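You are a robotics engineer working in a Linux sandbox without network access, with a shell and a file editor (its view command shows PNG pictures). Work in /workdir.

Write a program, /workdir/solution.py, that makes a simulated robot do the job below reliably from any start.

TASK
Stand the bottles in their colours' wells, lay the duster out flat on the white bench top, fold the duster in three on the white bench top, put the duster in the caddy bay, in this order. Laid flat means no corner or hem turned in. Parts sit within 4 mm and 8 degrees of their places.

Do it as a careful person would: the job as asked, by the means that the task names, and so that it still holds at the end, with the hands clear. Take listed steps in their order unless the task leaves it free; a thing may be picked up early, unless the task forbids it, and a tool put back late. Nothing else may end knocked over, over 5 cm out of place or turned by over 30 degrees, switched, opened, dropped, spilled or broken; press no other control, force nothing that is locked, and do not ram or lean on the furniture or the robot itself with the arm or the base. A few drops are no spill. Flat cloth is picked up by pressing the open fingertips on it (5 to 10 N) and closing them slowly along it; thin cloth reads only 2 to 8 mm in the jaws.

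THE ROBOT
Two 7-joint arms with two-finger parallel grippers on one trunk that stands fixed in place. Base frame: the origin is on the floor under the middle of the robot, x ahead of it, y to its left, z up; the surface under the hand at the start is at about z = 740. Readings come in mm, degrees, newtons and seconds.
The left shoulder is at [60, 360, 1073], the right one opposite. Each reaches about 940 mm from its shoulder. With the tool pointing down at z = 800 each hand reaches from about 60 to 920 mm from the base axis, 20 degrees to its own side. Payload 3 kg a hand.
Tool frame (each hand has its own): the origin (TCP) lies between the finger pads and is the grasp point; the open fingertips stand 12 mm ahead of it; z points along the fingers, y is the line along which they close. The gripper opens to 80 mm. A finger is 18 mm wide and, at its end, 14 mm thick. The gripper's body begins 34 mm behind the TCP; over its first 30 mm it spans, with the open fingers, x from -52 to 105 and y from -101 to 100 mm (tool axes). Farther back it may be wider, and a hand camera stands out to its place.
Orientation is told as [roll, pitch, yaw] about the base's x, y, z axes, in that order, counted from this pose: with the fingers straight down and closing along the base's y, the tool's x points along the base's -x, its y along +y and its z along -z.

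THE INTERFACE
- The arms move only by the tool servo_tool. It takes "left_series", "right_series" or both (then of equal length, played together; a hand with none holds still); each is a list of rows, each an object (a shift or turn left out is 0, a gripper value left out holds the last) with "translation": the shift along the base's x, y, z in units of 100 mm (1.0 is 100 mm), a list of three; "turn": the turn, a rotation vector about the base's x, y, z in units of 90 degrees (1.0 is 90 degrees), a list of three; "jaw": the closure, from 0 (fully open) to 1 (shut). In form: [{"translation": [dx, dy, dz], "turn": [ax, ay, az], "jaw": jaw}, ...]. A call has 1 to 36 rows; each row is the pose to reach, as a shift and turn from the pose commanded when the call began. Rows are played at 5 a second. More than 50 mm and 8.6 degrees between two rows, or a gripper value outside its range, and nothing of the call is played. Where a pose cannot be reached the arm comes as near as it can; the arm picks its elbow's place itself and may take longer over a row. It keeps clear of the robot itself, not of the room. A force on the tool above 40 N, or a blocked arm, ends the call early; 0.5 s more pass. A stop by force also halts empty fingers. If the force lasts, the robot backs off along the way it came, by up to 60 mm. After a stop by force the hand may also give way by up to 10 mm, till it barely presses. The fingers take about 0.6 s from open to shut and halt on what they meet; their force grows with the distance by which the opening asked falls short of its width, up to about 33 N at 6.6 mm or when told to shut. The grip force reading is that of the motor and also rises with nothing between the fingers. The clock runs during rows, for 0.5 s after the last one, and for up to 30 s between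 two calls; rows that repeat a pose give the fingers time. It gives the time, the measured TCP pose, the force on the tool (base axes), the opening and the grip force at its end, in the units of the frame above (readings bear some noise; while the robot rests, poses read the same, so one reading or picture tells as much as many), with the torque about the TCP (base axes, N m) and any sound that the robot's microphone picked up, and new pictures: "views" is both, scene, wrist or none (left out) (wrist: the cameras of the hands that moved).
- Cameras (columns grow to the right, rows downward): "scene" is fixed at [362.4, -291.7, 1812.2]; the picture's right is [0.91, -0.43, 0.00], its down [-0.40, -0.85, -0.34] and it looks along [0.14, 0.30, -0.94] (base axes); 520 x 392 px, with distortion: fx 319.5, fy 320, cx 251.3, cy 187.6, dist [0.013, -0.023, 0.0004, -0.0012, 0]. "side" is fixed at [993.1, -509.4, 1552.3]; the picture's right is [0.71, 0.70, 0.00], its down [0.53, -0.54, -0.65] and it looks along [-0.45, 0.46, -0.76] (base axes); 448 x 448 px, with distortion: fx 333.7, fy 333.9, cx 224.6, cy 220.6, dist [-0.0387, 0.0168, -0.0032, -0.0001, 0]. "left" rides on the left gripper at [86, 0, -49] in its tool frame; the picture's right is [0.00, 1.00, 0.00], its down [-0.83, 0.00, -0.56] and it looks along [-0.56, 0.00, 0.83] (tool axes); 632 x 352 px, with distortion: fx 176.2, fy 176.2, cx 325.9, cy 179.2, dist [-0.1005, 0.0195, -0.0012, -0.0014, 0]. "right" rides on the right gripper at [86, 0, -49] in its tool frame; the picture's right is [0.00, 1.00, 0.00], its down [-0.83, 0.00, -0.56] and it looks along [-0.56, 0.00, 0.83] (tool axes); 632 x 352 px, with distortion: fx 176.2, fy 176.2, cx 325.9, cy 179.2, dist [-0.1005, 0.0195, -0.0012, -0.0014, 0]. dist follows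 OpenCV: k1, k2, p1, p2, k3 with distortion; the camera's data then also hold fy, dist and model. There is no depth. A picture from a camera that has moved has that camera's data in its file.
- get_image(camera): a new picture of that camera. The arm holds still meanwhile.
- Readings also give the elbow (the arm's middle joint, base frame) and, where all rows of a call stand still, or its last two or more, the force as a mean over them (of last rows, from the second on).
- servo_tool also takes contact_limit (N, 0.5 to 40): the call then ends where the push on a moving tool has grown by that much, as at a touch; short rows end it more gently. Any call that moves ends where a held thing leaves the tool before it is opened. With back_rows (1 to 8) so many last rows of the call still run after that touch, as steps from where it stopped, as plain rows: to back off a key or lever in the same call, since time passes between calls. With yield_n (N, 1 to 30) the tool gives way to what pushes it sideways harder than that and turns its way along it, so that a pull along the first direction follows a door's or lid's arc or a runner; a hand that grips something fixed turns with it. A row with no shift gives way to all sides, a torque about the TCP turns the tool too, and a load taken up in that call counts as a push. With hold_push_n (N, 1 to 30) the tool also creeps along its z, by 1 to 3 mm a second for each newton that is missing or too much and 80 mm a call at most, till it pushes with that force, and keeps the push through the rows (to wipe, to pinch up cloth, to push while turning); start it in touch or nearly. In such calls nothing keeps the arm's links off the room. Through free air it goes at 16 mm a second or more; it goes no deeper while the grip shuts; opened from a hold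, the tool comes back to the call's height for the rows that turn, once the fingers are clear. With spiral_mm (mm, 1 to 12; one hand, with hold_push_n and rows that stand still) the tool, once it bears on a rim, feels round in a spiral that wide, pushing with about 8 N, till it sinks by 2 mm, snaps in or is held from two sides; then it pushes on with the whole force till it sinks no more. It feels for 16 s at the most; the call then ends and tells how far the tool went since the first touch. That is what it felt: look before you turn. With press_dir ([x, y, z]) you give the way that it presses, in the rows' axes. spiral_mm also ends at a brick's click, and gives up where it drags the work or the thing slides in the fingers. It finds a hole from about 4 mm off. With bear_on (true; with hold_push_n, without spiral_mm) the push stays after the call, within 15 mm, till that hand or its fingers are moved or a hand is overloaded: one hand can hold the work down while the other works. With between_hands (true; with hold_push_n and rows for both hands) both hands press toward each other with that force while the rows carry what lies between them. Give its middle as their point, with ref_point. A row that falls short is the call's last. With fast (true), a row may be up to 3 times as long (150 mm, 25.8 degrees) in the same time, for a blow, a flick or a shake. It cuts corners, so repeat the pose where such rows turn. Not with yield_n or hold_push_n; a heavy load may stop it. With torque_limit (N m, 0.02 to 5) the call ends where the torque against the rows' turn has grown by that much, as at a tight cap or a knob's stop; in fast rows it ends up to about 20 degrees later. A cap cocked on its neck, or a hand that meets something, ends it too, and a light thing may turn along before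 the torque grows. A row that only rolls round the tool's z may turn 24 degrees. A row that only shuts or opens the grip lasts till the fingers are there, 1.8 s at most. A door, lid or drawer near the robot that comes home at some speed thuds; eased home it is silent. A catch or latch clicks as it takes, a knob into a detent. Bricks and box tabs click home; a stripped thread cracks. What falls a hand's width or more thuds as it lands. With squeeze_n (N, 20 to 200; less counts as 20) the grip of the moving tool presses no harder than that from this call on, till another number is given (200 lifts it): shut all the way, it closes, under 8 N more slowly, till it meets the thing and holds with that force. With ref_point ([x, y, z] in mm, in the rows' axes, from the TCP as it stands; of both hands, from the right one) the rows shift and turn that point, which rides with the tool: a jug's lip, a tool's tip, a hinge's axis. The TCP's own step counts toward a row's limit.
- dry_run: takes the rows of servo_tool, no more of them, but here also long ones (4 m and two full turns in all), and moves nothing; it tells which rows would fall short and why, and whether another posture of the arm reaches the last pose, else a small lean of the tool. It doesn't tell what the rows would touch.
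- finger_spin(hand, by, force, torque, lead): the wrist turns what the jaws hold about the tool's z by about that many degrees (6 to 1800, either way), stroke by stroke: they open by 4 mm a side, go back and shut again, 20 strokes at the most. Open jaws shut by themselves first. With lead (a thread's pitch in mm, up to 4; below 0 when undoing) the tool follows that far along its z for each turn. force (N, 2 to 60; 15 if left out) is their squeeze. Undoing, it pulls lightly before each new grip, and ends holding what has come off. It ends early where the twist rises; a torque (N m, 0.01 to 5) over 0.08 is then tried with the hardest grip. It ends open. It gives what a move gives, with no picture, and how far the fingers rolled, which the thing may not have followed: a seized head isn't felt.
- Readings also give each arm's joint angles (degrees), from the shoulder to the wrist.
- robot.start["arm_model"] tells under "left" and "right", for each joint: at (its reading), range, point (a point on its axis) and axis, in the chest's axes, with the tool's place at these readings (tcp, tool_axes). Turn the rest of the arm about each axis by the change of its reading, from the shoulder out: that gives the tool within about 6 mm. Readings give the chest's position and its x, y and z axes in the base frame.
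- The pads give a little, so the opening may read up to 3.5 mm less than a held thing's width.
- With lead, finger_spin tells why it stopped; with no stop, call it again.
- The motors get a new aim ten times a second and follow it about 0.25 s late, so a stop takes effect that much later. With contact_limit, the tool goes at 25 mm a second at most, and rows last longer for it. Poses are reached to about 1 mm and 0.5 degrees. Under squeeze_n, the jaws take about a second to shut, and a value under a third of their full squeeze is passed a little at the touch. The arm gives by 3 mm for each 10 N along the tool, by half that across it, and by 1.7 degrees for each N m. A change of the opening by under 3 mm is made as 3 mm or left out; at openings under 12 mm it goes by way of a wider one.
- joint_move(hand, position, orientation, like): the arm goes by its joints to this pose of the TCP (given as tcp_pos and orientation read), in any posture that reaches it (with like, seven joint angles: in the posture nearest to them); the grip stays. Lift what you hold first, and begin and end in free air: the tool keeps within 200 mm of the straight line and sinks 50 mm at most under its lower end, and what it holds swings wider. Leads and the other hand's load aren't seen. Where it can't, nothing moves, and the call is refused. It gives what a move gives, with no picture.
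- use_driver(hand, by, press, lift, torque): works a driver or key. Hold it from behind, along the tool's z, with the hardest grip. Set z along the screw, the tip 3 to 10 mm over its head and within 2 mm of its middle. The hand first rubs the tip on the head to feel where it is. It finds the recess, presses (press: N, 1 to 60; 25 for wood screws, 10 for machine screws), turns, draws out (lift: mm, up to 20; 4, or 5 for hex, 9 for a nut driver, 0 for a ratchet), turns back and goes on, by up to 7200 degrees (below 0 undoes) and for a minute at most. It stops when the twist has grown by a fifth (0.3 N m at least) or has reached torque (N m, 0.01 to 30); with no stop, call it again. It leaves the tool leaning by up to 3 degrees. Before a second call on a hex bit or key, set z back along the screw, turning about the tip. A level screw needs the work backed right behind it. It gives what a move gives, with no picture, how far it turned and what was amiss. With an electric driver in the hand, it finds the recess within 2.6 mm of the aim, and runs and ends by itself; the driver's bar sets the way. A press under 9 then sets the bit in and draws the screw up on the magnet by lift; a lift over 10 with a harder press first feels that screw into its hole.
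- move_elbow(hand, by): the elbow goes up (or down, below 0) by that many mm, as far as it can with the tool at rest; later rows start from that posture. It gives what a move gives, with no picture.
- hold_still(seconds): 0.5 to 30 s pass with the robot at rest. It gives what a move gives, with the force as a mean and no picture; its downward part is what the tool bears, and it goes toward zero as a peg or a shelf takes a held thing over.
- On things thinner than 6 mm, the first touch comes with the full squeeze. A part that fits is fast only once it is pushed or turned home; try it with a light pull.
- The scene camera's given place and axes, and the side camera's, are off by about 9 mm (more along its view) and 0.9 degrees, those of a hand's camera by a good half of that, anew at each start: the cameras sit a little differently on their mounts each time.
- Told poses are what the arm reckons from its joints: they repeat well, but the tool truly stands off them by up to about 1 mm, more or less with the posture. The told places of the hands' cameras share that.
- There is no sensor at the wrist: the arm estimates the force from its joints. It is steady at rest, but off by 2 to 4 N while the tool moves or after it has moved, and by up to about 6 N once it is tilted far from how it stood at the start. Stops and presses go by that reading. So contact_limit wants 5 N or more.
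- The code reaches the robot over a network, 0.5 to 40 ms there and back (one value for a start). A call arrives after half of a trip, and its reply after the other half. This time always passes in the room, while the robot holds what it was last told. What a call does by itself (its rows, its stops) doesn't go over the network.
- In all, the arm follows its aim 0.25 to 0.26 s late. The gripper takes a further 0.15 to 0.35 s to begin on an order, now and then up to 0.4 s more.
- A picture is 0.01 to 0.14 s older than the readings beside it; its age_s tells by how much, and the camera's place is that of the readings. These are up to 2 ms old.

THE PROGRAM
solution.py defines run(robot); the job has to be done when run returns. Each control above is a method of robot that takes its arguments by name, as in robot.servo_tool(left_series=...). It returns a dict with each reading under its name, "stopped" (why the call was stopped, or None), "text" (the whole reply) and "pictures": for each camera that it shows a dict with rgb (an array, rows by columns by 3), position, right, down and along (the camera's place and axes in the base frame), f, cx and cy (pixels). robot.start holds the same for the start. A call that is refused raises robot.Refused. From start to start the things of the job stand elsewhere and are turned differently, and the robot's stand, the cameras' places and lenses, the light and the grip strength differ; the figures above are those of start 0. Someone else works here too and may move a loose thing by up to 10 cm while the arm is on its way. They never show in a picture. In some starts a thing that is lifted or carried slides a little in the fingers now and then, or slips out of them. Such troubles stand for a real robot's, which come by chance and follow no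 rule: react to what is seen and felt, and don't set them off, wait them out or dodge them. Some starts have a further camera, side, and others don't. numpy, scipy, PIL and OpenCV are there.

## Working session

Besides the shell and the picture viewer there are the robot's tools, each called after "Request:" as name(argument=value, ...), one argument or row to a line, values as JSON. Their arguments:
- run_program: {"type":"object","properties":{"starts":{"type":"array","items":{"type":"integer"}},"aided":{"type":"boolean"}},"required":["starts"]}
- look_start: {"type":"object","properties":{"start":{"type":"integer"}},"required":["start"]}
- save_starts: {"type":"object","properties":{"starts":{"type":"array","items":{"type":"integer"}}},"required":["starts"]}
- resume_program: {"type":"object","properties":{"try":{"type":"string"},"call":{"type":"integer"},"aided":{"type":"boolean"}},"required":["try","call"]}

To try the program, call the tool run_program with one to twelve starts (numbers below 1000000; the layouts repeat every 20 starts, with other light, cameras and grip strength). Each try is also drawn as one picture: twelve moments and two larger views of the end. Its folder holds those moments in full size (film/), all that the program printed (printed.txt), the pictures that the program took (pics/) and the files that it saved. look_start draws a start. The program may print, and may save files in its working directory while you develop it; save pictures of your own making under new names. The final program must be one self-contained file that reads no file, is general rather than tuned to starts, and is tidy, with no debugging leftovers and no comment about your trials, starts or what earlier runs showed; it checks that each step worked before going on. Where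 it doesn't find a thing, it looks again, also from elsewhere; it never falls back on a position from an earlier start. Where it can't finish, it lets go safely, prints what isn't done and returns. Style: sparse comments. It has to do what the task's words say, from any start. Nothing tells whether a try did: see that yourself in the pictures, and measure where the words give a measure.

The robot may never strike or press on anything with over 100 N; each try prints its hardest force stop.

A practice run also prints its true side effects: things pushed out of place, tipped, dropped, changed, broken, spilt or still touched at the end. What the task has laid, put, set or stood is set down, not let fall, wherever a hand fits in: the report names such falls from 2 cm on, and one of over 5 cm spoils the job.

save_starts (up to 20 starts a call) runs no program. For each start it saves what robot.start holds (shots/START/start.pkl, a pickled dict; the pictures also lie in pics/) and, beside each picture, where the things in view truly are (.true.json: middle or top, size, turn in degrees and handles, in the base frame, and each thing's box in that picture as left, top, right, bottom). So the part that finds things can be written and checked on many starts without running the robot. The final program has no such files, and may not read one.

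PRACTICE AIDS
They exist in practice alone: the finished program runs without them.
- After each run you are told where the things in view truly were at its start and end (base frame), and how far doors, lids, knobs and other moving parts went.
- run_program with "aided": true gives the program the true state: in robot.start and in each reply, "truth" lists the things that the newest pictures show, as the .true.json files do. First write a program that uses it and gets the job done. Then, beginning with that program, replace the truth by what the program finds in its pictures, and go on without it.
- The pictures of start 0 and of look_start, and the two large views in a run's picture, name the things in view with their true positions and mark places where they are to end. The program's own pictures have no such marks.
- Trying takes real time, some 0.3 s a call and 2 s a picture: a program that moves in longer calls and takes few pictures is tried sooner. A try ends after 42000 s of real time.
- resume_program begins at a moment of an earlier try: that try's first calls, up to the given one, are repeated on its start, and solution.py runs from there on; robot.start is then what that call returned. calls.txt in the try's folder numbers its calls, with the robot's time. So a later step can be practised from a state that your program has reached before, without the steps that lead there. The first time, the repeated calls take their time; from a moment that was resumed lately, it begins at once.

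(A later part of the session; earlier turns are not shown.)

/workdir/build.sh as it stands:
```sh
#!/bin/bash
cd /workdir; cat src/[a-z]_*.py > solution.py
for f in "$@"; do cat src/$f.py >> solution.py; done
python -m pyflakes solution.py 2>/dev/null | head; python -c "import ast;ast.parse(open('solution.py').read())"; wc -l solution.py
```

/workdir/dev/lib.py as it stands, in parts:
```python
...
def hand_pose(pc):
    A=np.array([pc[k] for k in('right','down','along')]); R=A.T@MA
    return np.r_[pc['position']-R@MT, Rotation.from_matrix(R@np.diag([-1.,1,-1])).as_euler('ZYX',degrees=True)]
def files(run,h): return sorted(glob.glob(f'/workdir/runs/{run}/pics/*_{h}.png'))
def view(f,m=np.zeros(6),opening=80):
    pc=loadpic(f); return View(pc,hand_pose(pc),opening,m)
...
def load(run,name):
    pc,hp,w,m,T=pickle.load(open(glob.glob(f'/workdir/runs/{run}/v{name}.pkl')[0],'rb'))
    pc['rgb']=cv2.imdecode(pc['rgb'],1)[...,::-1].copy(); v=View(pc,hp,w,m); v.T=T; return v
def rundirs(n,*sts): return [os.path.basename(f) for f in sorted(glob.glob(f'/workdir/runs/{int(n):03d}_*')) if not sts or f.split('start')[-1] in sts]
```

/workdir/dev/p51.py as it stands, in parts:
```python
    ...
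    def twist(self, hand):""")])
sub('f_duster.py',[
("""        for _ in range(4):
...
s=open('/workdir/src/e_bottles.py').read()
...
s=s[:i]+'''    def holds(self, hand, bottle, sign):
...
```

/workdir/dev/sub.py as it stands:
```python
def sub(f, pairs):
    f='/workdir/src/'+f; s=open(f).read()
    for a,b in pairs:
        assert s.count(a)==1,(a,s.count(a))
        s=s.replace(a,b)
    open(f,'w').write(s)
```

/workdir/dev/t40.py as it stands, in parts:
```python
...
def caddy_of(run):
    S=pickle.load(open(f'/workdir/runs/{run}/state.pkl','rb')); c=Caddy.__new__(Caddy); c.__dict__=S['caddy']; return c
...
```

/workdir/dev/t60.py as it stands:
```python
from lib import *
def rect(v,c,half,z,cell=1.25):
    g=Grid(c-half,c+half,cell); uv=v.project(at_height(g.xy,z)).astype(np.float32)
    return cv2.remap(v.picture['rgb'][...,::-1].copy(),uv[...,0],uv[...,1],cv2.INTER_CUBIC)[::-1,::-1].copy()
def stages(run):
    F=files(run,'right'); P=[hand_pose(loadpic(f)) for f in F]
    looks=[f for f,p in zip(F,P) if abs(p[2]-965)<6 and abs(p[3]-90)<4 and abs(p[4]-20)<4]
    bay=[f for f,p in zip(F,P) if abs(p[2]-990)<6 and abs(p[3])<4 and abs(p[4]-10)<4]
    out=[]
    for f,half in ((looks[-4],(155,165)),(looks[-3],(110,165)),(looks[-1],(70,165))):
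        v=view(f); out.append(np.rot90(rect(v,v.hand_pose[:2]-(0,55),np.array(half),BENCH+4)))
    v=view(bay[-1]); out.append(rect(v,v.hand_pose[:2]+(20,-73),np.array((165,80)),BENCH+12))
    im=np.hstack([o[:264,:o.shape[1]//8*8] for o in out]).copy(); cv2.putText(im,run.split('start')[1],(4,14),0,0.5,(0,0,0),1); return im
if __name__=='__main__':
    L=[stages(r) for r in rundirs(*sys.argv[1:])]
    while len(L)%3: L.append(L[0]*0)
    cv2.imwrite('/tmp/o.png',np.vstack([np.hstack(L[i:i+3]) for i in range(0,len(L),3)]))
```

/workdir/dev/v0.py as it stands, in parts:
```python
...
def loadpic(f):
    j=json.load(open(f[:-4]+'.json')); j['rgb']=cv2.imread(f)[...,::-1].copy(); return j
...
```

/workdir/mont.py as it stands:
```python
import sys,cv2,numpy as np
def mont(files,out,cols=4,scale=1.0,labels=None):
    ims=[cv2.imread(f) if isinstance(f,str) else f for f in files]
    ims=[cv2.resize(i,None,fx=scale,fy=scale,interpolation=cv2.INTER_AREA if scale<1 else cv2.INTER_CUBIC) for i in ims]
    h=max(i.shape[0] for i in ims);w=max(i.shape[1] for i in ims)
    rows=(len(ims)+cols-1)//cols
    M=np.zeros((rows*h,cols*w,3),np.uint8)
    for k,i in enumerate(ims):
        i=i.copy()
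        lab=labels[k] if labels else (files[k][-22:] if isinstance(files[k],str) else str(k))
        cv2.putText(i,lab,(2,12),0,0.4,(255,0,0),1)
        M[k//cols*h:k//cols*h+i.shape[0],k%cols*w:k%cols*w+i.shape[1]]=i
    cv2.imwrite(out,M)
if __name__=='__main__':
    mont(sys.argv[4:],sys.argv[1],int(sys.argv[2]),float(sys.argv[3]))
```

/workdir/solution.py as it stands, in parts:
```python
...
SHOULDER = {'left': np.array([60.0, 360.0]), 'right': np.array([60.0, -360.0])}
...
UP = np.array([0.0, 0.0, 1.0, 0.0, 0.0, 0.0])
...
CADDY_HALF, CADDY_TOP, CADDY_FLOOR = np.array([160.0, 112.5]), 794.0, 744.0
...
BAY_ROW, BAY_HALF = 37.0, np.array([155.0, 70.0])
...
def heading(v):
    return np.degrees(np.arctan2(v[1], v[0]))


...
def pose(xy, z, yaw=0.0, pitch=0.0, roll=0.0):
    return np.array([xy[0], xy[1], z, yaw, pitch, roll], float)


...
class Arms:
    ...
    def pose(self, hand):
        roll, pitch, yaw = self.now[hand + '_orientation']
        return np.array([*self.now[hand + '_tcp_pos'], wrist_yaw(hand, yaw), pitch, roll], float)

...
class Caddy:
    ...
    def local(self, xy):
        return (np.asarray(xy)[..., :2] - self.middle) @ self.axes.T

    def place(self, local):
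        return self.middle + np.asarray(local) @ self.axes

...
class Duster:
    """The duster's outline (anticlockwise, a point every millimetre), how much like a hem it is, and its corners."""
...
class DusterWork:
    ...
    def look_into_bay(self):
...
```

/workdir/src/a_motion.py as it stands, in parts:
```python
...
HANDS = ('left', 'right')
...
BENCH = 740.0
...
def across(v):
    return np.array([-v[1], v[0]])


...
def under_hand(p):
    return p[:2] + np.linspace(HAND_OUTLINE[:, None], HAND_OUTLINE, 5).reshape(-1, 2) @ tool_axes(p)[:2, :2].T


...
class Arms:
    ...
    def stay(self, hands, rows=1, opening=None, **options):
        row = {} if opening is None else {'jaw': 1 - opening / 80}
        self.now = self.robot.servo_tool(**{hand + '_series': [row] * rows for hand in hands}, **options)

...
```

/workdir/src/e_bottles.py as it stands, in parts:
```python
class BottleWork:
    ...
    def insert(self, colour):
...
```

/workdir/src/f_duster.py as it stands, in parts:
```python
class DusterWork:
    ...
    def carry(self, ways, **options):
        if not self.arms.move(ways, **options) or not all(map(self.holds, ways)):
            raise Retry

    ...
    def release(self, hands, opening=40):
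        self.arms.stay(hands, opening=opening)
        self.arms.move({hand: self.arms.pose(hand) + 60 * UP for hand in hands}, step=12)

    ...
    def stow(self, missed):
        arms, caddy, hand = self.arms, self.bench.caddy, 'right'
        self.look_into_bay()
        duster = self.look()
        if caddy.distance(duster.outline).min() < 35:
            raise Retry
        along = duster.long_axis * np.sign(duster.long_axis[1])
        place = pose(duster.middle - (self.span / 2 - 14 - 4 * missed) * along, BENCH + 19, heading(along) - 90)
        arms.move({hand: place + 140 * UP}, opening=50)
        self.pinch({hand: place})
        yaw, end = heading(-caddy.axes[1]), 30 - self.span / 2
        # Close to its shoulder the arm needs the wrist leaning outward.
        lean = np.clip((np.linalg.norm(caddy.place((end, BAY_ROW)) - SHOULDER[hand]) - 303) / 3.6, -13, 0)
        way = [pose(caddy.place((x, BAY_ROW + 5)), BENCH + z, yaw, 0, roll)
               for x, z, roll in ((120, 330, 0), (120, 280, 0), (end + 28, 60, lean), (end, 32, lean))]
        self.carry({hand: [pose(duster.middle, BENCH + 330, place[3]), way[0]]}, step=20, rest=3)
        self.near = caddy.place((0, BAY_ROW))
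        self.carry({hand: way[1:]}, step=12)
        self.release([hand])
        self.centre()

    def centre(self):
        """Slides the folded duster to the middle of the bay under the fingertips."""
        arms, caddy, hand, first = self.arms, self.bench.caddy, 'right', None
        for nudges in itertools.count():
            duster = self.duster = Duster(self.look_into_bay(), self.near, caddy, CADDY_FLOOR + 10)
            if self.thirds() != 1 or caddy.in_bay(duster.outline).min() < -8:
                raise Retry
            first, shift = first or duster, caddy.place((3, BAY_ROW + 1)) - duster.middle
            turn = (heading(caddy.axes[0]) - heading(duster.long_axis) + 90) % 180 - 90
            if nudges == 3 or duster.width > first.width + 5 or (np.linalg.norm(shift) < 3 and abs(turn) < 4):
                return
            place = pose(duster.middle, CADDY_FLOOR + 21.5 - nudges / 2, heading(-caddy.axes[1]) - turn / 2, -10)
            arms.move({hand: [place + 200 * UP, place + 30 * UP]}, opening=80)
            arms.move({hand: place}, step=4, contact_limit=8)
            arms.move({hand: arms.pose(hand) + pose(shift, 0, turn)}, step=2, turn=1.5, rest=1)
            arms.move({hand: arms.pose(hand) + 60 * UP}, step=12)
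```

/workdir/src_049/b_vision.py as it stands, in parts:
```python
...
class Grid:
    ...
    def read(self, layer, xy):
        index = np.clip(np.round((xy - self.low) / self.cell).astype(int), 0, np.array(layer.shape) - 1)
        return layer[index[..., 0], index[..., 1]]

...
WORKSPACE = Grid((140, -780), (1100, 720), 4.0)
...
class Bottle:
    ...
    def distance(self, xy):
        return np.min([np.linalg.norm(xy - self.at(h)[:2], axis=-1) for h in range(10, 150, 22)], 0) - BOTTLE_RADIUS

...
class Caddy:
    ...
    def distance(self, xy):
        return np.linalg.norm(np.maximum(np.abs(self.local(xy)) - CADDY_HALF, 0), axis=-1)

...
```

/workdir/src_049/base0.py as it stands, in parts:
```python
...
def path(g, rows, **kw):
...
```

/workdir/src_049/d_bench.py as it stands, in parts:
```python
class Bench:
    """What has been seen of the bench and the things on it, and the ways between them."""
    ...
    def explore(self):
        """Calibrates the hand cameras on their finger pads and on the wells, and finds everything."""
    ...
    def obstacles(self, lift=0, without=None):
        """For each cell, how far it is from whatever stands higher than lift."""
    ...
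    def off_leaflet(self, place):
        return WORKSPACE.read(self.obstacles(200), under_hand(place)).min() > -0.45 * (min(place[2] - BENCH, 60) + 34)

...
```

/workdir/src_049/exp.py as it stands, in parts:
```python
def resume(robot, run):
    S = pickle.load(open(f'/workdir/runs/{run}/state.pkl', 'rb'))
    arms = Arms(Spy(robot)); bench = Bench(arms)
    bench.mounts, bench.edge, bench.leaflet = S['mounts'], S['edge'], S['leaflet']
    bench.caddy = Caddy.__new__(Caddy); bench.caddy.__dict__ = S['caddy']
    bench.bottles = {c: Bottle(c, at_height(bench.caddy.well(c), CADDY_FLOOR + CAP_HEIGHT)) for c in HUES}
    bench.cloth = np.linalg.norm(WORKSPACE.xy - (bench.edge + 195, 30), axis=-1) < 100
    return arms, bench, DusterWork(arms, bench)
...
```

```bash
cd /workdir && grep -oh "STOW.\{0,12\}BAY[^;]*" runs/049_*/printed.txt runs/050_*/printed.txt | head -3; tail -c 400 runs/050_start112/printed.txt; cd dev; cat > replay.py <<'E'
from lib import *
class Fake:
    """Replays a run's first looks so that Bench.explore gives the same state."""
    def __init__(s,run):
        s.F={h:[f for f in files(run,h) if not os.path.basename(f).startswith('000')] for h in HANDS}
    def move(s,*a,**k): return True
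def bench_of(run):
    f=f'/workdir/runs/{run}/state.pkl'
    if not os.path.exists(f):
        a=Fake(run); b=Bench(a)
        b.view=lambda h: view(a.F[h].pop(0),b.mounts[h])
        b.explore()
        pickle.dump(dict(mounts=b.mounts,edge=b.edge,leaflet=b.leaflet,caddy=b.caddy.__dict__,n=0),open(f,'wb'))
    return pickle.load(open(f,'rb'))
if __name__=='__main__':
    for run in rundirs(*sys.argv[1:]):
        S=bench_of(run); print(run,S['caddy']['middle'],S['edge'])
E
python replay.py 52; cat ../src/exp.py
```

```text
 z43; FLIP <-81> L152 272x218 o=0.85/0.81 c4 k261 b0 z27; SAME <-0> L165 274x245 o=0.99/0.98 c4 k0 b1 z15; SMOOTH L183 276x249 o=0.99/0.99 c4 k0 b0 z11; FOLD <5> L196 282x173 o=0.69/0.68 c4 k258 b0 z19; flap 67 FOLD <6> L207 288x89 o=0.36/0.35 c4 k430 b1 z26; flap 69 STOW L211 287x89 o=0.36/0.35 c4 k433 b1 z26; BAY [-5.  9.] [-4. 10.] 267x94 a8 0.33; BAY [5. 1.] [5. 3.] 269x91 a178 0.34; real 989
def resume(robot, run):
    S = pickle.load(open(f'/workdir/runs/{run}/state.pkl', 'rb'))
    arms = Arms(Spy(robot)); bench = Bench(arms)
    bench.mounts, bench.edge, bench.leaflet = S['mounts'], S['edge'], S['leaflet']
    bench.caddy = Caddy.__new__(Caddy); bench.caddy.__dict__ = S['caddy']
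    bench.bottles = {c: Bottle(c, at_height(bench.caddy.well(c), CADDY_FLOOR + CAP_HEIGHT)) for c in HUES}
    bench.cloth = np.linalg.norm(WORKSPACE.xy - (bench.edge + 195, 30), axis=-1) < 100
    return arms, bench, DusterWork(arms, bench)
def dus(arms, tag='', cam='scene'):
    r = arms.robot.get_image(camera=cam)
    for t in r['truth']:
        if t['name'] == 'duster':
            print(tag, np.array(t['own_corners']).astype(int).tolist(), t['lies_open'], t['top_z']); return np.array(t['own_corners'])Traceback (most recent call last):
  File "/workdir/dev/replay.py", line 17, in <module>
    S=bench_of(run); print(run,S['caddy']['middle'],S['edge'])
  File "/workdir/dev/replay.py", line 12, in bench_of
    b.explore()
    ~~~~~~~~~^^
  File "<string>", line 777, in explore
  File "<string>", line 770, in sweep
AttributeError: 'Fake' object has no attribute 'raised'
```

```bash
cd /workdir && for f in runs/049_*/printed.txt runs/050_*/printed.txt; do grep -o "BAY[^;]*" $f | head -1; done | paste - -; cd dev; sed -i 's/    def move(s,\*a,\*\*k): return True/    def move(s,*a,**k): return True\n    raised=move/' replay.py; python replay.py 52
```

```text
BAY [-4.  3.] [-7.  1.] 285x95 a4 0.36	BAY [-6.  7.] [-11.   6.] 264x97 a3 0.36
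BAY [-3. -9.] [ -7. -10.] 235x102 a172 0.33	BAY [-4.  9.] [-6.  8.] 273x91 a5 0.35
BAY [-3. -7.] [-8. -6.] 276x96 a3 0.36	BAY [1. 6.] [-2.  5.] 255x98 a6 0.32
BAY [-9.  6.] [-11.   2.] 270x86 a2 0.31	BAY [1. 6.] [-2.  6.] 264x87 a0 0.32
BAY [-21.  -5.] [-22.  -9.] 253x103 a173 0.35	BAY [-3.  7.] [-6.  7.] 276x91 a180 0.34
BAY [2. 1.] [-1.  0.] 267x89 a175 0.33	BAY [-17.  -1.] [-18.  -2.] 252x98 a175 0.35
BAY [-5.  9.] [-4. 10.] 267x94 a8 0.33	BAY [-8. -5.] [-9. -8.] 271x92 a0 0.37
BAY [ -8. -11.] [-12. -12.] 236x98 a168 0.33	BAY [-4. -2.] [-6. -0.] 248x94 a176 0.33
BAY [-1. -4.] [-5. -6.] 267x92 a1 0.35	BAY [ 1. -5.] [-4. -5.] 268x89 a174 0.33
BAY [-5.  2.] [-7.  3.] 272x88 a3 0.35	BAY [-4. 10.] [-8.  5.] 265x92 a5 0.35
BAY [-10.   1.] [-12.  -1.] 266x92 a177 0.35	BAY [ 2. -5.] [-3. -6.] 264x86 a176 0.31
BAY [-3. -3.] [-7. -4.] 272x90 a177 0.36	BAY [-10. -12.] [-11. -12.] 268x89 a173 0.32
052_start140 [ 574.24 -400.29] 368.0
052_start141 [ 475.64 -300.31] 268.0
052_start142 [ 424.57 -349.55] 216.0
052_start143 [ 424.79 -400.31] 220.0
052_start144 [ 574.12 -400.  ] 368.0
052_start145 [ 574.47 -349.71] 368.0
052_start146 [ 474.88 -349.97] 272.0
052_start147 [ 474.59 -300.29] 272.0
052_start148 [ 625.45 -400.52] 416.0
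052_start149 [ 474.91 -450.21] 268.0
052_start150 [ 524.82 -450.17] 320.0
052_start151 [ 424.91 -300.27] 216.0
```

```bash
cd /workdir && cp solution.py solution_052.py && rm -rf src_052 && cp -r src src_052 && cat > src/run_w.py <<'E'


def run(robot):
    import json
    P = json.load(open('/workdir/dev/par.json'))
    here = np.array(robot.start['right_joint angles'])
    run = P['runs'][P['k'] % len(P['runs'])]; P['k'] += 1; json.dump(P, open('/workdir/dev/par.json', 'w'))
    arms, bench, d = resume(robot, run); caddy, hand = bench.caddy, 'right'
    d.span, d.depth, d.near = 270, 243, caddy.place((0, BAY_ROW))
    def tell():
        Duster(d.look_into_bay(), d.near, caddy, CADDY_FLOOR + 10); t = G['spy'].T['duster'][1]
        print([[*(caddy.local(np.array(k)) - (0, BAY_ROW)).astype(int).tolist(), int(k[2] - 744)] for k in t['own_corners']], t['top_z'] - 744)
    tell()
    yaw = heading(-caddy.axes[1])
    lean = np.clip((np.linalg.norm(caddy.place((-120, BAY_ROW)) - SHOULDER[hand]) - 303) / 3.6, -13, 0)
    way = [pose(caddy.place((x, BAY_ROW + y)), CADDY_FLOOR + 12 + z, yaw, pitch, lean) for x, y, z, pitch in P['way']]
    arms.move({hand: [way[0] + 200 * UP, way[0] + 40 * UP]}, opening=P['open'])
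    print(arms.move({hand: way}, step=P['step'], contact_limit=10, views='wrist')); bench.view(hand)
    arms.move({hand: arms.pose(hand) + 60 * UP}, step=12)
    tell()
E
echo '{"k":0,"runs":["052_start141","052_start142","052_start140"],"open":0,"step":5,"way":[[-95,-10,20,0],[-120,50,20,0]]}' > dev/par.json; ./build.sh debug exp run_w; for s in 140 141 142 143 148 151; do tail -1 runs/052_start$s/calls.txt; done
```

```text
1753 solution.py
204 497.6 s servo_tool
210 485.2 s joint_move
216 508.4 s servo_tool
213 511.6 s joint_move
237 574.5 s joint_move
217 539.3 s servo_tool
```

Request:
resume_program(
  try="052_start141",
  call=210,
  aided=true,
)

```text
start 141: the program ran to its end; ended at 508 s after 9 calls; force stops 0; side effects: none; picture: runs/053_start141/film.png
truly, at the start (base frame, mm): glass cleaner bottle middle [575.0, 196.0, 818.0], turned 151.0 degrees; bath cleaner bottle middle [477.0, 352.0, 818.0], turned 158.0 degrees; wood polish bottle middle [572.0, 358.0, 818.0], turned 162.0 degrees; air freshener bottle middle [667.0, 337.0, 818.0], turned 178.0 degrees; duster middle [403.0, 171.0, 755.0], its own corners [[428.0, 177.0, 742.0], [496.0, 93.0, 742.0], [377.0, 67.0, 742.0], [307.0, 194.0, 745.0]], 44% lying open; white bench top top [645.0, 0.0, 740.0], turned -90.0 degrees; caddy bay top [475.0, -263.0, 744.0], turned -90.0 degrees; caddy middle [475.0, -300.0, 767.0], turned -90.0 degrees; caddy leaflet middle [865.0, 61.0, 873.0], turned -100.0 degrees
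truly, at the end (base frame, mm): glass cleaner bottle middle [591.0, -374.0, 822.0], turned 152.0 degrees; bath cleaner bottle middle [514.0, -374.0, 822.0], turned 154.0 degrees; wood polish bottle middle [437.0, -374.0, 822.0], turned 161.0 degrees; air freshener bottle middle [358.0, -374.0, 822.0], turned 178.0 degrees; duster middle [460.0, -244.0, 753.0], its own corners [[335.0, -239.0, 751.0], [350.0, -203.0, 796.0], [597.0, -234.0, 759.0], [580.0, -293.0, 758.0]], 34% lying open; white bench top top [645.0, 0.0, 740.0], turned -90.0 degrees; caddy bay top [475.0, -263.0, 744.0], turned -90.0 degrees; caddy middle [475.0, -300.0, 767.0], turned -90.0 degrees
BAY [3. 1.] [-1.  3.] 269x89 a1 0.34; [[-124, -13, 7], [-104, 20, 50], [126, 41, 13], [127, -16, 11]] 50.0
True
BAY [-13.  17.] [-15.  19.] 271x88 a169 0.34; [[-140, 23, 7], [-125, 59, 52], [121, 29, 15], [104, -29, 14]] 52.0
```

Request:
resume_program(
  try="052_start142",
  call=216,
  aided=true,
)

```text
start 142: the program ran to its end; ended at 531 s after 9 calls; force stops 0; side effects: none; picture: runs/054_start142/film.png
truly, at the start (base frame, mm): glass cleaner bottle middle [462.0, 288.0, 818.0], turned -7.0 degrees; bath cleaner bottle middle [542.0, 171.0, 818.0], turned -104.0 degrees; wood polish bottle middle [417.0, 384.0, 818.0], turned 104.0 degrees; air freshener bottle middle [557.0, 301.0, 818.0], turned -166.0 degrees; duster middle [400.0, 155.0, 755.0], its own corners [[434.0, 161.0, 742.0], [492.0, 68.0, 742.0], [352.0, 41.0, 750.0], [299.0, 214.0, 749.0]], 48% lying open; white bench top top [595.0, -50.0, 740.0], turned -90.0 degrees; caddy bay top [425.0, -313.0, 744.0], turned -90.0 degrees; caddy leaflet middle [729.0, 11.0, 873.0], turned -87.0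 degrees; caddy middle [425.0, -350.0, 767.0], turned -90.0 degrees
truly, at the end (base frame, mm): glass cleaner bottle middle [541.0, -423.0, 822.0], turned -9.0 degrees; bath cleaner bottle middle [464.0, -423.0, 822.0], turned -103.0 degrees; wood polish bottle middle [387.0, -422.0, 822.0], turned 99.0 degrees; air freshener bottle middle [310.0, -424.0, 822.0], turned -166.0 degrees; duster middle [413.0, -297.0, 752.0], its own corners [[552.0, -291.0, 764.0], [537.0, -348.0, 758.0], [283.0, -296.0, 752.0], [305.0, -245.0, 788.0]], 34% lying open; white bench top top [595.0, -50.0, 740.0], turned -90.0 degrees; caddy bay top [425.0, -313.0, 744.0], turned -90.0 degrees; caddy middle [425.0, -350.0, 767.0], turned -90.0 degrees; caddy leaflet middle [729.0, 11.0, 873.0], turned -87.0 degrees
BAY [2. 1.] [ 1. -0.] 271x89 a0 0.35; [[133, 34, 17], [133, -22, 12], [-125, -26, 10], [-105, 24, 46]] 46.0
True
BAY [-10.  16.] [-12.  15.] 269x90 a169 0.34; [[126, 21, 20], [111, -35, 14], [-142, 16, 8], [-120, 67, 44]] 44.0
```

Request:
resume_program(
  try="052_start140",
  call=204,
  aided=true,
)

```text
start 140: the program ran to its end; ended at 520 s after 9 calls; force stops 0; side effects: none; picture: runs/055_start140/film.png
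truly, at the start (base frame, mm): glass cleaner bottle middle [425.0, 234.0, 818.0], turned 104.0 degrees; bath cleaner bottle middle [735.0, 175.0, 818.0], turned -13.0 degrees; wood polish bottle middle [765.0, 369.0, 818.0], turned 138.0 degrees; air freshener bottle middle [607.0, 210.0, 818.0], turned 55.0 degrees; duster middle [498.0, 61.0, 756.0], its own corners [[530.0, 73.0, 742.0], [598.0, -12.0, 742.0], [473.0, -46.0, 751.0], [394.0, 107.0, 746.0]], 44% lying open; white bench top top [745.0, -100.0, 740.0], turned -90.0 degrees; caddy bay top [575.0, -363.0, 744.0], turned -90.0 degrees; caddy middle [575.0, -400.0, 767.0], turned -90.0 degrees; caddy leaflet middle [902.0, 17.0, 873.0], turned -85.0 degrees
truly, at the end (base frame, mm): glass cleaner bottle middle [690.0, -473.0, 822.0], turned 103.0 degrees; bath cleaner bottle middle [614.0, -473.0, 822.0], turned -12.0 degrees; wood polish bottle middle [537.0, -474.0, 822.0], turned 138.0 degrees; air freshener bottle middle [459.0, -474.0, 822.0], turned 56.0 degrees; duster middle [559.0, -349.0, 753.0], its own corners [[696.0, -352.0, 758.0], [680.0, -402.0, 755.0], [430.0, -348.0, 752.0], [452.0, -297.0, 781.0]], 34% lying open; white bench top top [745.0, -100.0, 740.0], turned -90.0 degrees; caddy bay top [575.0, -363.0, 744.0], turned -90.0 degrees; caddy middle [575.0, -400.0, 767.0], turned -90.0 degrees
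BAY [1. 1.] [-2.  1.] 269x90 a179 0.34; [[129, 24, 10], [125, -26, 9], [-127, -17, 8], [-113, 28, 37]] 39.0
True
BAY [-13.  13.] [-16.  14.] 269x90 a169 0.34; [[120, 10, 14], [104, -39, 11], [-145, 16, 8], [-122, 67, 37]] 40.0
```

```bash
cd /workdir && echo '{"k":0,"runs":["052_start141","052_start142","052_start140"],"open":0,"step":4,"way":[[-92,-8,40,0],[-106,18,35,0],[-114,30,22,0],[-115,31,6,0],[-115,31,6,0]]}' > dev/par.json
```

```text
(no output)
```

Request:
resume_program(
  try="052_start141",
  call=210,
  aided=true,
)

```text
start 141: the program ran to its end; ended at 510 s after 9 calls; force stops 0; side effects: none; picture: runs/056_start141/film.png
truly, at the start (base frame, mm): glass cleaner bottle middle [575.0, 196.0, 818.0], turned 151.0 degrees; bath cleaner bottle middle [477.0, 352.0, 818.0], turned 158.0 degrees; wood polish bottle middle [572.0, 358.0, 818.0], turned 162.0 degrees; air freshener bottle middle [667.0, 337.0, 818.0], turned 178.0 degrees; duster middle [403.0, 171.0, 755.0], its own corners [[428.0, 177.0, 742.0], [496.0, 93.0, 742.0], [377.0, 67.0, 742.0], [307.0, 194.0, 745.0]], 44% lying open; white bench top top [645.0, 0.0, 740.0], turned -90.0 degrees; caddy bay top [475.0, -263.0, 744.0], turned -90.0 degrees; caddy middle [475.0, -300.0, 767.0], turned -90.0 degrees; caddy leaflet middle [865.0, 61.0, 873.0], turned -100.0 degrees
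truly, at the end (base frame, mm): glass cleaner bottle middle [591.0, -374.0, 822.0], turned 152.0 degrees; bath cleaner bottle middle [514.0, -374.0, 822.0], turned 154.0 degrees; wood polish bottle middle [437.0, -374.0, 822.0], turned 161.0 degrees; air freshener bottle middle [358.0, -374.0, 822.0], turned 178.0 degrees; duster middle [474.0, -258.0, 753.0], its own corners [[351.0, -275.0, 751.0], [349.0, -218.0, 776.0], [602.0, -223.0, 757.0], [602.0, -281.0, 756.0]], 35% lying open; white bench top top [645.0, 0.0, 740.0], turned -90.0 degrees; caddy bay top [475.0, -263.0, 744.0], turned -90.0 degrees; caddy middle [475.0, -300.0, 767.0], turned -90.0 degrees
BAY [3. 1.] [-1.  3.] 269x89 a1 0.34; [[-124, -13, 7], [-104, 20, 50], [126, 41, 13], [127, -16, 11]] 50.0
False
BAY [3. 3.] [-2.  5.] 268x90 a179 0.35; [[-124, -12, 7], [-126, 44, 32], [126, 40, 13], [126, -17, 12]] 32.0
```

Request:
resume_program(
  try="052_start142",
  call=216,
  aided=true,
)

```text
start 142: the program ran to its end; ended at 533 s after 9 calls; force stops 0; side effects: none; picture: runs/057_start142/film.png
truly, at the start (base frame, mm): glass cleaner bottle middle [462.0, 288.0, 818.0], turned -7.0 degrees; bath cleaner bottle middle [542.0, 171.0, 818.0], turned -104.0 degrees; wood polish bottle middle [417.0, 384.0, 818.0], turned 104.0 degrees; air freshener bottle middle [557.0, 301.0, 818.0], turned -166.0 degrees; duster middle [400.0, 155.0, 755.0], its own corners [[434.0, 161.0, 742.0], [492.0, 68.0, 742.0], [352.0, 41.0, 750.0], [299.0, 214.0, 749.0]], 48% lying open; white bench top top [595.0, -50.0, 740.0], turned -90.0 degrees; caddy bay top [425.0, -313.0, 744.0], turned -90.0 degrees; caddy leaflet middle [729.0, 11.0, 873.0], turned -87.0 degrees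; caddy middle [425.0, -350.0, 767.0], turned -90.0 degrees
truly, at the end (base frame, mm): glass cleaner bottle middle [541.0, -423.0, 822.0], turned -9.0 degrees; bath cleaner bottle middle [464.0, -423.0, 822.0], turned -103.0 degrees; wood polish bottle middle [387.0, -422.0, 822.0], turned 99.0 degrees; air freshener bottle middle [310.0, -424.0, 822.0], turned -166.0 degrees; duster middle [425.0, -311.0, 752.0], its own corners [[559.0, -277.0, 762.0], [558.0, -334.0, 756.0], [298.0, -335.0, 754.0], [300.0, -268.0, 759.0]], 36% lying open; white bench top top [595.0, -50.0, 740.0], turned -90.0 degrees; caddy bay top [425.0, -313.0, 744.0], turned -90.0 degrees; caddy middle [425.0, -350.0, 767.0], turned -90.0 degrees; caddy leaflet middle [729.0, 11.0, 873.0], turned -87.0 degrees
BAY [3. 1.] [ 1. -0.] 271x89 a0 0.35; [[133, 34, 17], [133, -22, 12], [-125, -25, 10], [-105, 25, 46]] 46.0
False
BAY [2. 3.] [-0.  1.] 271x90 a0 0.36; [[133, 35, 18], [132, -21, 12], [-127, -22, 10], [-125, 44, 15]] 28.0
```

Request:
resume_program(
  try="052_start140",
  call=204,
  aided=true,
)

```text
start 140: the program ran to its end; ended at 522 s after 9 calls; force stops 0; side effects: none; picture: runs/058_start140/film.png
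truly, at the start (base frame, mm): glass cleaner bottle middle [425.0, 234.0, 818.0], turned 104.0 degrees; bath cleaner bottle middle [735.0, 175.0, 818.0], turned -13.0 degrees; wood polish bottle middle [765.0, 369.0, 818.0], turned 138.0 degrees; air freshener bottle middle [607.0, 210.0, 818.0], turned 55.0 degrees; duster middle [498.0, 61.0, 756.0], its own corners [[530.0, 73.0, 742.0], [598.0, -12.0, 742.0], [473.0, -46.0, 751.0], [394.0, 107.0, 746.0]], 44% lying open; white bench top top [745.0, -100.0, 740.0], turned -90.0 degrees; caddy bay top [575.0, -363.0, 744.0], turned -90.0 degrees; caddy middle [575.0, -400.0, 767.0], turned -90.0 degrees; caddy leaflet middle [902.0, 17.0, 873.0], turned -85.0 degrees
truly, at the end (base frame, mm): glass cleaner bottle middle [690.0, -473.0, 822.0], turned 103.0 degrees; bath cleaner bottle middle [614.0, -473.0, 822.0], turned -12.0 degrees; wood polish bottle middle [537.0, -474.0, 822.0], turned 138.0 degrees; air freshener bottle middle [459.0, -474.0, 822.0], turned 56.0 degrees; duster middle [573.0, -361.0, 753.0], its own corners [[705.0, -338.0, 754.0], [701.0, -389.0, 753.0], [452.0, -379.0, 751.0], [459.0, -325.0, 763.0]], 34% lying open; white bench top top [745.0, -100.0, 740.0], turned -90.0 degrees; caddy bay top [575.0, -363.0, 744.0], turned -90.0 degrees; caddy middle [575.0, -400.0, 767.0], turned -90.0 degrees
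BAY [1. 0.] [-2.  1.] 269x90 a179 0.34; [[129, 24, 10], [125, -26, 9], [-127, -17, 8], [-113, 28, 37]] 39.0
True
BAY [1. 1.] [-2.  2.] 268x91 a179 0.34; [[130, 24, 10], [125, -26, 9], [-123, -14, 7], [-115, 39, 19]] 31.0
```

```bash
cd /workdir/dev && cat > t64.py <<'E'
from t60 import *
L=[]
for n in sys.argv[1:]:
  for run in rundirs(n):
    F=files(run,'right'); P=[hand_pose(loadpic(f)) for f in F]
    bay=[f for f,p in zip(F,P) if abs(p[2]-990)<6 and abs(p[3])<4 and abs(p[4]-10)<4]
    for f in bay[1:] if len(F)>20 else bay:
        v=view(f); im=rect(v,v.hand_pose[:2]+(20,-73),np.array((165,80)),BENCH+12,1.0)[:330,:160].copy()
        cv2.putText(im,run.split('start')[1]+' '+os.path.basename(f)[:3],(4,14),0,0.5,(0,255,255),1); L.append(im)
N=min(12,len(L))
while len(L)%N: L.append(L[0]*0)
cv2.imwrite('/tmp/o.png',np.vstack([np.hstack(L[i:i+N]) for i in range(0,len(L),N)]))
E
python t64.py 56 57 58; grep -h "^#\|^ *#" ../runs/056_start141/log.txt ../runs/057_start142/log.txt | grep "#[456] " | cut -c1-220
```

```text
#4 t=494.6 r17 [ 383.5 -269.5  836.7][-91.   0.  -0.] F[0. 1. 0.] w=0.0 q3=23   
#5 t=501.3 r30 [ 361.8 -230.9  766.4][-90.   0.  -0.] F[-0.  0.  5.] w=0.0 q3=0  stopped in row 30 (right hand): the force on the tool changed by as much as was asked; the commanded pose now  
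#6 t=502.9 r5 [ 362.1 -231.   824.6][-90.   0.  -0.] F[ 1.  0. -0.] w=0.0 q3=-18   
#4 t=517.7 r17 [ 332.6 -320.2  836.5][-90.   0. -13.] F[-1.  2. -1.] w=0.0 q3=82   
#5 t=524.2 r30 [ 311.5 -281.1  765.2][-90.  -0. -13.] F[-2.  2.  4.] w=0.0 q3=124  stopped in row 30 (right hand): the force on the tool changed by as much as was asked; the commanded pose now  
#6 t=525.8 r5 [ 311.6 -280.6  824.2][-90.  -0. -13.] F[-1.  1.  2.] w=0.0 q3=80   
```

View /tmp/o.png

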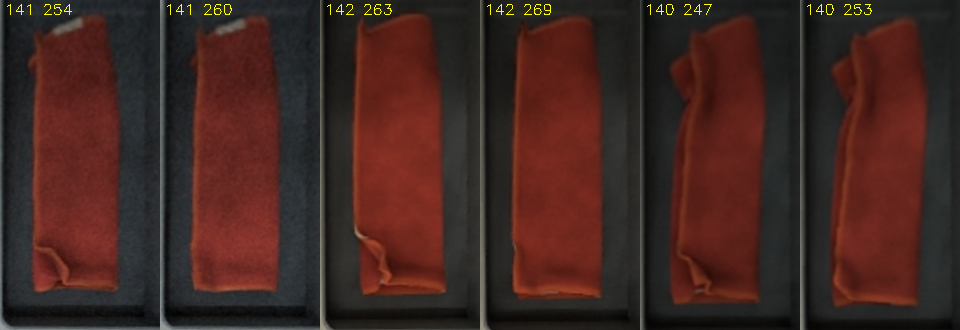

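```bash
cd /workdir/dev && cat > t65.py <<'E'
from lib import *
from t40 import caddy_of
from replay import bench_of
T={140:(574,-362),141:(475,-260),142:(426,-312),143:(425,-364),144:(577,-362),145:(574,-312),146:(474,-316),147:(473,-264),148:(623,-364),149:(475,-412),150:(528,-412),151:(419,-267)}
def est(d,t):
    xy=d.grid.xy[d.mask]; ax=np.array([d.long_axis,across(d.long_axis)]); q=(xy-d.middle)@ax.T
    o=(d.outline-d.middle)
    return np.r_[d.middle-t, xy.mean(0)-t, d.outline.mean(0)-t, d.middle+np.percentile(q,(3,97),axis=0).mean(0)@ax-t]
R=[]
for run in rundirs(52):
    S=bench_of(run); V=[view(f,S['mounts']['right']) for f in files(run,'right')[-2:]]; t=np.array(T[int(run[-3:])],float)
    R.append(est(Duster(V,t,caddy_of(run),CADDY_FLOOR+10),t)); print(run[-3:],R[-1].round(1))
for run in rundirs(49)+rundirs(50):
    ns=sorted(int(os.path.basename(f)[1:4]) for f in glob.glob(f'/workdir/runs/{run}/v*r.pkl'))
    V=[load(run,f'{n:03d}r') for n in ns[-2:]]; t=np.array(V[0].T['duster']['centre'][:2])
    R.append(est(Duster(V,t,caddy_of(run),CADDY_FLOOR+10),t))
R=np.array(R); print(len(R),R.mean(0),R.std(0),np.abs(R-R.mean(0)).max(0),sep='\n')
for k in (2,4,6):
  for a in (0,0.33,.5,.75,1):
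    E=R[:,:2]*(1-a)+a*R[:,k:k+2]; print(k,a,E.mean(0),E.std(0),np.linalg.norm(E-E.mean(0),axis=1).max().round(1))
E
python t65.py
```

```text
140 [ 2.9 -0.8 -1.9 -1.2 -1.9 -0.8  0.5 -0.4]
141 [ 4.5 -2.2 -1.  -1.8 -0.3 -1.1  0.1 -1.8]
142 [ 2.   0.5  0.3  0.2 -0.5  0.3  0.5  0. ]
143 [ 3.1  1.6 -2.2  0.2 -2.  -0.6  0.1  1.2]
144 [ 0.4  0.1  1.1  0.4 -0.   0.4 -0.1  0.5]
145 [ 2.9  1.3 -0.3 -0.2  2.5 -0.1  0.6  0.1]
146 [3.6 5.  1.2 2.8 3.  3.8 1.7 3.5]
147 [ 5.   1.6  1.5 -0.9  2.3  0.5  3.2 -0.5]
148 [ 3.5  2.8 -0.8  2.2  0.7  2.8  0.5  2.5]
149 [ 3.   0.5  2.1 -0.4  1.2  0.4  3.  -0.5]
150 [ 1.  -0.3  4.5  0.1  3.3  0.6  2.7 -0.1]
151 [8.4 4.5 9.4 0.3 8.4 0.7 8.  1. ]
36
[2.84 1.17 1.08 0.41 0.76 0.77 1.55 0.67]
[1.91 1.77 2.93 1.4  2.27 1.55 1.79 1.42]
[5.57 3.79 8.3  2.88 7.68 2.98 6.45 2.85]
2 0 [2.84 1.17] [1.91 1.77] 6.5
2 0.33 [2.26 0.92] [1.73 1.57] 6.8
2 0.5 [1.96 0.79] [1.88 1.49] 7.1
2 0.75 [1.52 0.6 ] [2.33 1.41] 7.7
2 1 [1.08 0.41] [2.93 1.4 ] 8.3
4 0 [2.84 1.17] [1.91 1.77] 6.5
4 0.33 [2.15 1.04] [1.75 1.6 ] 6.6
4 0.5 [1.8  0.97] [1.78 1.54] 6.8
4 0.75 [1.28 0.87] [1.97 1.51] 7.2
4 1 [0.76 0.77] [2.27 1.55] 7.7
6 0 [2.84 1.17] [1.91 1.77] 6.5
6 0.33 [2.41 1.01] [1.65 1.61] 6.3
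6 0.5 [2.19 0.92] [1.59 1.54] 6.3
6 0.75 [1.87 0.8 ] [1.63 1.46] 6.3
6 1 [1.55 0.67] [1.79 1.42] 6.5
```

```bash
cd /workdir && python - <<'E'
import sys
sys.path.insert(0,'dev')
from sub import sub
sub('f_duster.py',[
("""        self.carry({hand: [pose(duster.middle, BENCH + 330, place[3]), way[0]]}, step=20, rest=3)
""","""        self.carry({hand: [pose(duster.middle, BENCH + 330, place[3]), way[0]]}, step=(15, 10), rest=12)
"""),
("""        self.release([hand])
        self.centre()
""","""        self.release([hand])
        # The top layer's corner tends to stay upright where it was held; an arcing pat lays it down.
        pat = [pose(caddy.place((end + x, BAY_ROW + y)), CADDY_FLOOR + z, yaw, 0, lean)
               for x, y, z in ((11, -8, 52), (-3, 18, 47), (-10, 30, 34), (-11, 31, 20))]
        arms.stay([hand], opening=0)
        arms.move({hand: pat}, step=4, contact_limit=10, rest=1)
        self.release([hand], 0)
        self.centre()
"""),
("""            first, shift = first or duster, caddy.place((3, BAY_ROW + 1)) - duster.middle
""","""            extent = np.percentile(caddy.local(duster.grid.xy[duster.mask]), (3, 97), axis=0)
            first, shift = first or duster, caddy.place((1.5, BAY_ROW + 0.7)) - caddy.place(extent.mean(0))
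"""),
("np.linalg.norm(shift) < 3 and","np.linalg.norm(shift) < 2.5 and"),
("caddy.place((x, BAY_ROW + 5))","caddy.place((x, BAY_ROW + 3))"),
])
E
./build.sh; sed -n 745,800p runs/051_start131/log.txt | cut -c1-230 | grep -v "^ *#[0-9]* dry" | head -40
```

```text
1635 solution.py
    #430 t=1098.6 l6 [355.5 188.5 849.1][-43.  -0.   0.] F[ 3.  1. -1.] w=0.0 q3=3 r6 [561.5   1.7 842.8][138.   0.   0.] F[2. 0. 2.] w=0.0 q3=45   
  look[]
    #431 t=1101.5 l12 [ 429.5  461.9 1080.6][ 0.  0. -0.] F[2. 3. 2.] w=0.0 q3=-15   
    #432 t=1104.2 r11 [454.2 150.  964.8][90. 20. -0.] F[-1.  0.  0.] w=79.9 q3=39   
       TRUE duster [472.0, 76.0, 743.0]  [[340.0, -49.0, 743.0], [340.0, 197.0, 742.0], [602.0, 202.0, 742.0], [607.0, -45.0, 742.0]] 1.0 748.0
  look -> <D mid[473.6  75.1] 270x250 ax0 open=1.006 nc=4 hem=1.00>
  smooth[]
    #433 t=1108.8 l19 [574.8 170.2 844.1][-137.   -0.   -0.] F[-0.  2.  2.] w=0.0 q3=-6 r19 [372.4 -20.8 844.4][44.  0.  0.] F[-1.  0.  3.] w=0.0 q3=39   
    #434 t=1110.7 l7 [574.2 169.7 761.8][-137.    0.    0.] F[2. 0. 3.] w=0.0 q3=-4 r7 [372.3 -20.  761.3][44. -0. -0.] F[-1.  1.  1.] w=0.0 q3=23   
    #435 t=1112.4 l6 [574.1 169.9 759.8][-137.    0.    0.] F[ 2. -0.  2.] w=0.0 q3=-4 r6 [373.3 -19.8 758.1][44. -0. -0.] F[-2.  1.  2.] w=0.0 q3=22   
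    #436 t=1114.2 l6 [574.3 169.8 757.9][-137.    0.    0.] F[ 1. -1.  3.] w=0.0 q3=-4 r6 [373.4 -19.8 755.8][44. -0. -0.] F[-2.  1.  3.] w=0.0 q3=22   
    #437 t=1119.3 l23 [574.5 170.3 758. ][-137.    0.    0.] F[1. 1. 1.] w=0.0 q3=-4   
    #438 t=1124.2 r22 [373.  -20.3 755.7][44. -0. -0.] F[-0.  0.  4.] w=0.0 q3=21   
    #439 t=1126.0 l6 [574.1 170.3 848.2][-137.    0.    0.] F[-0.  2.  1.] w=0.0 q3=-4 r6 [372.5 -20.7 844.6][44. -0. -0.] F[0. 0. 1.] w=0.0 q3=37   
    #440 t=1129.2 l13 [374.4 164.6 843.5][-42.  -0.  -0.] F[-0.  2.  1.] w=0.0 q3=-12 r13 [577.2 -18.3 844.4][138.   0.   0.] F[ 1.  1. -0.] w=0.0 q3=44   
    #441 t=1131.2 l7 [374.  165.4 761.7][-42.   0.   0.] F[1. 1. 1.] w=0.0 q3=-4 r7 [578.  -18.2 762.2][138.   0.   0.] F[-2.  0.  1.] w=0.0 q3=37   
    #442 t=1132.9 l6 [373.8 165.2 757.4][-42.   0.   0.] F[0. 1. 2.] w=0.0 q3=-3 r6 [577.8 -18.1 757.4][138.   0.   0.] F[-1. -0.  1.] w=0.0 q3=36   
    #443 t=1134.6 l6 [373.7 165.3 755.7][-42.   0.   0.] F[ 1. -0.  2.] w=0.0 q3=-3 r6 [578.  -18.1 755.8][138.   0.   0.] F[-1. -0.  4.] w=0.0 q3=36   
    #444 t=1135.6 l2 [371.5 166.9 755.3][-42.   0.   0.] F[ 2. -0.  3.] w=0.0 q3=-2 r2 [579.5 -19.7 755.6][138.   0.   0.] F[0. 1. 4.] w=0.0 q3=36   
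    #445 t=1140.5 l22 [371.8 167.3 755.3][-42.   0.   0.] F[-1.  3.  4.] w=0.0 q3=-2   
    #446 t=1145.6 r23 [579.4 -19.7 755.7][138.   0.   0.] F[-1.  0.  3.] w=0.0 q3=36   
    #447 t=1147.3 l6 [371.6 167.7 845.2][-42.   0.   0.] F[1. 2. 2.] w=0.0 q3=-16 r6 [579.8 -20.7 844.1][138.   0.   0.] F[-1.  1.  1.] w=0.0 q3=43   
  look[]
    #448 t=1150.4 l12 [ 429.8  459.9 1080.3][-0.  0.  0.] F[2. 2. 2.] w=0.0 q3=-32   
    #449 t=1153.2 r11 [473.  130.5 964.7][90. 20. -0.] F[ 0. -0. -0.] w=79.6 q3=38   
       TRUE duster [473.0, 76.0, 743.0]  [[342.0, -49.0, 743.0], [339.0, 197.0, 742.0], [602.0, 201.0, 742.0], [608.0, -45.0, 742.0]] 1.0 747.0
       TRUE caddy leaflet [772.0, -37.0, 873.0] 0   
  look -> <D mid[474.4  75.4] 270x250 ax1 open=1.010 nc=4 hem=1.00>
  spread[571,836,[15,3,30.00],False]
    take[{left:[571,1,[ 592.5  182.7  754.  -176.5    0.     0. ]],right:[836,-1,[356.5 179.8 754.    6.1   0.    0. ]]},[15,3,30.00]]
      #452 t=1159.3 l22 [579.2 205.4 908.5][-162.   -0.   -0.] F[ 1.  1. -0.] w=30.1 q3=-98 r22 [366.6 175.6 900.4][13.  2.  0.] F[0. 2. 0.] w=29.9 q3=33   
      #453 t=1161.0 l6 [592.5 183.  824.2][-176.    0.    0.] F[ 2. -0.  1.] w=30.1 q3=-109 r6 [357.  179.4 823.6][ 6. -0.  0.] F[0. 1. 0.] w=29.9 q3=26   
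      pinch[{left:[ 589.3  182.5  754.  -176.5    0.     0. ],right:[353.8 179.9 754.    6.1   0.    0. ]}]
        #454 t=1163.0 l6 [589.5 181.9 762.1][-176.    0.    0.] F[0. 2. 3.] w=30.1 q3=-116 r6 [354.  179.8 761.8][ 6.  0. -0.] F[-0. -0. -2.] w=29.9 q3=22   
        #455 t=1164.7 l6 [589.4 181.8 756.1][-176.    0.    0.] F[3. 1. 6.] w=30.1 q3=-117 r6 [354.1 181.7 755.4][ 6. -0. -0.] F[-0. -1.  8.] w=29.9 q3=21   
        #456 t=1166.5 l6 [588.9 182.1 755.5][-176.    0.    0.] F[1. 2. 7.] w=30.1 q3=-117 r6 [354.1 181.7 755.4][ 6. -0. -0.] F[-0. -1.  8.] w=29.9 q3=21   
        #457 t=1172.0 l1 [588.7 182.  755.6][-176.    0.   -0.] F[1. 1. 7.] w=4.1 q3=-117 r1 [354.2 182.1 755.7][ 6. -0.  0.] F[0. 1. 8.] w=4.3 q3=21   
        #458 t=1172.9 l2 [589.4 182.3 765.4][-176.   -0.   -0.] F[-0.  3.  2.] w=4.1 q3=-116 r2 [354.  180.  761.8][6. 0. 0.] F[ 0.  0. -2.] w=4.3 q3=22   
    take -> {left:[ 589.3  182.5  754.  -176.5    0.     0. ],right:[353.8 179.9 754.    6.1   0.    0. ]}
    #459 t=1178.3 l23 [ 623.8  212.  1019.8][-90.  -0.   0.] F[2. 2. 2.] w=4.0 q3=-96 r23 [ 623.2  -20.6 1020.5][90. -0. -0.] F[1. 2. 0.] w=4.1 q3=42   
```

```bash
cd /workdir && grep -n "TRUE caddy leaflet" runs/051_start118/log.txt; n=$(grep -n "TRUE caddy leaflet" runs/051_start118/log.txt | sed -n 2p | cut -d: -f1); sed -n $((n-24)),${n}p runs/051_start118/log.txt | sed 's/F\[[^]]*\] w=[0-9.]* q3=[-0-9]*//g' | cut -c1-150; cd dev; cat > t66.py <<'E'
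from lib import *
from t40 import caddy_of
for run,P in (('051_start131',[(620,-57,755,138),(620,-57,755,0),(612,-50,755,138),(603,-35,755,138)]),):
    S=pickle.load(open(f'/workdir/runs/{run}/state.pkl','rb')); b=Bench(None); b.leaflet=S['leaflet']; b.edge=S['edge']; b.caddy=caddy_of(run); b.cloth=np.zeros(WORKSPACE.xy.shape[:2],bool)
    print(b.leaflet)
    for p in P:
        q=pose(p,p[2],p[3]); print(p,WORKSPACE.read(b.obstacles(200),under_hand(q)).min(),b.off_leaflet(q),b.caddy.distance(under_hand(q)).min())
E
python t66.py
```

```text
10:   TRUE caddy leaflet [747.0, -106.0, 873.0] 0   
353:       TRUE caddy leaflet [752.0, -109.0, 873.0] 0   
    #147 t=345.1 l14 [ 429.7  460.2 1080.5][-0.  0.  0.]    
    #148 t=347.8 r11 [442.5  56.7 964.2][90. 20. -0.]    
       TRUE duster [447.0, -4.0, 743.0]  [[551.0, 136.0, 742.0], [314.0, 119.0, 752.0], [337.0, -138.0, 745.0], [571.0, -121.0, 754.0]] 0.95 754.0
  look -> <D mid[447.1  -2.5] 279x246 ax96 open=0.966 nc=4 hem=1.00>
  smooth[]
    #149 t=351.3 l10 [341.5  93.3 844.1][-42.   0.  -0.]  r10 [552.  -94.8 844.9][138.  -0.   0.]    
    #150 t=354.0 l7 [342.2  92.8 762.1][-42.   0.  -0.]  r7 [551.6 -97.7 762. ][138.  -0.   0.]    
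    #151 t=355.7 l6 [342.3  93.3 756.6][-42.   0.  -0.]  r6 [552.3 -98.  755.8][138.  -0.   0.]    
    #152 t=357.4 l6 [342.1  93.2 756. ][-42.   0.  -0.]  r6 [552.2 -98.  755.7][138.  -0.   0.]    
    #153 t=362.4 l22 [342.   93.5 755.8][-42.   0.  -0.]    
    #154 t=367.3 r22 [552.1 -97.7 755.6][138.   0.   0.]    
    #155 t=369.0 l6 [342.   93.4 844. ][-42.  -0.  -0.]  r6 [551.8 -97.7 844.2][138.   0.   0.]    
    #156 t=372.0 l12 [525.  103.6 844.3][-127.    0.    0.]  r12 [ 365.1 -105.2  844.5][52. -0. -0.]    
    #157 t=374.0 l7 [524.5 103.2 762.5][-127.    0.   -0.]  r7 [ 364.4 -104.7  761.4][53.  0.  0.]    
    #158 t=375.7 l6 [524.4 103.7 756.9][-127.    0.   -0.]  r6 [ 364.8 -104.6  756.2][53.  0.  0.]    
    #159 t=377.4 l6 [524.3 103.8 756. ][-127.    0.   -0.]  r6 [ 364.8 -104.5  755.5][53.  0.  0.]    
    #160 t=378.9 l5 [529.  109.9 755.8][-127.    0.   -0.]  r5 [ 359.8 -110.7  755.5][53.  0.  0.]    
    #161 t=384.0 l23 [529.1 110.2 755.7][-127.    0.   -0.]    
    #162 t=388.9 r22 [ 359.4 -111.   755.6][53.  0.  0.]    
    #163 t=390.7 l6 [529.1 110.2 844. ][-127.    0.   -0.]  r6 [ 359.  -111.4  843.9][53.  0.  0.]    
  look[]
    #164 t=395.7 l22 [ 430.1  460.  1081.3][ 0.  0. -0.]    
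    #165 t=398.2 r10 [447.5  52.  965.4][90. 20. -0.]    
       TRUE duster [446.0, -3.0, 743.0]  [[555.0, 140.0, 742.0], [314.0, 119.0, 753.0], [334.0, -144.0, 744.0], [575.0, -124.0, 753.0]] 0.99 753.0
       TRUE caddy leaflet [752.0, -109.0, 873.0] 0   
[[ 623.09 -211.28]
 [ 811.87 -251.41]
 [ 899.2   159.42]
 [ 710.41  199.54]]
(620, -57, 755, 138) -76.94153624668537 False 35.99633525614402
(620, -57, 755, 0) -26.832815729997478 False 31.891097292936962
(612, -50, 755, 138) -68.11754546370561 False 42.96875808694418
(603, -35, 755, 138) -53.36665625650534 False 57.937691566141865
```

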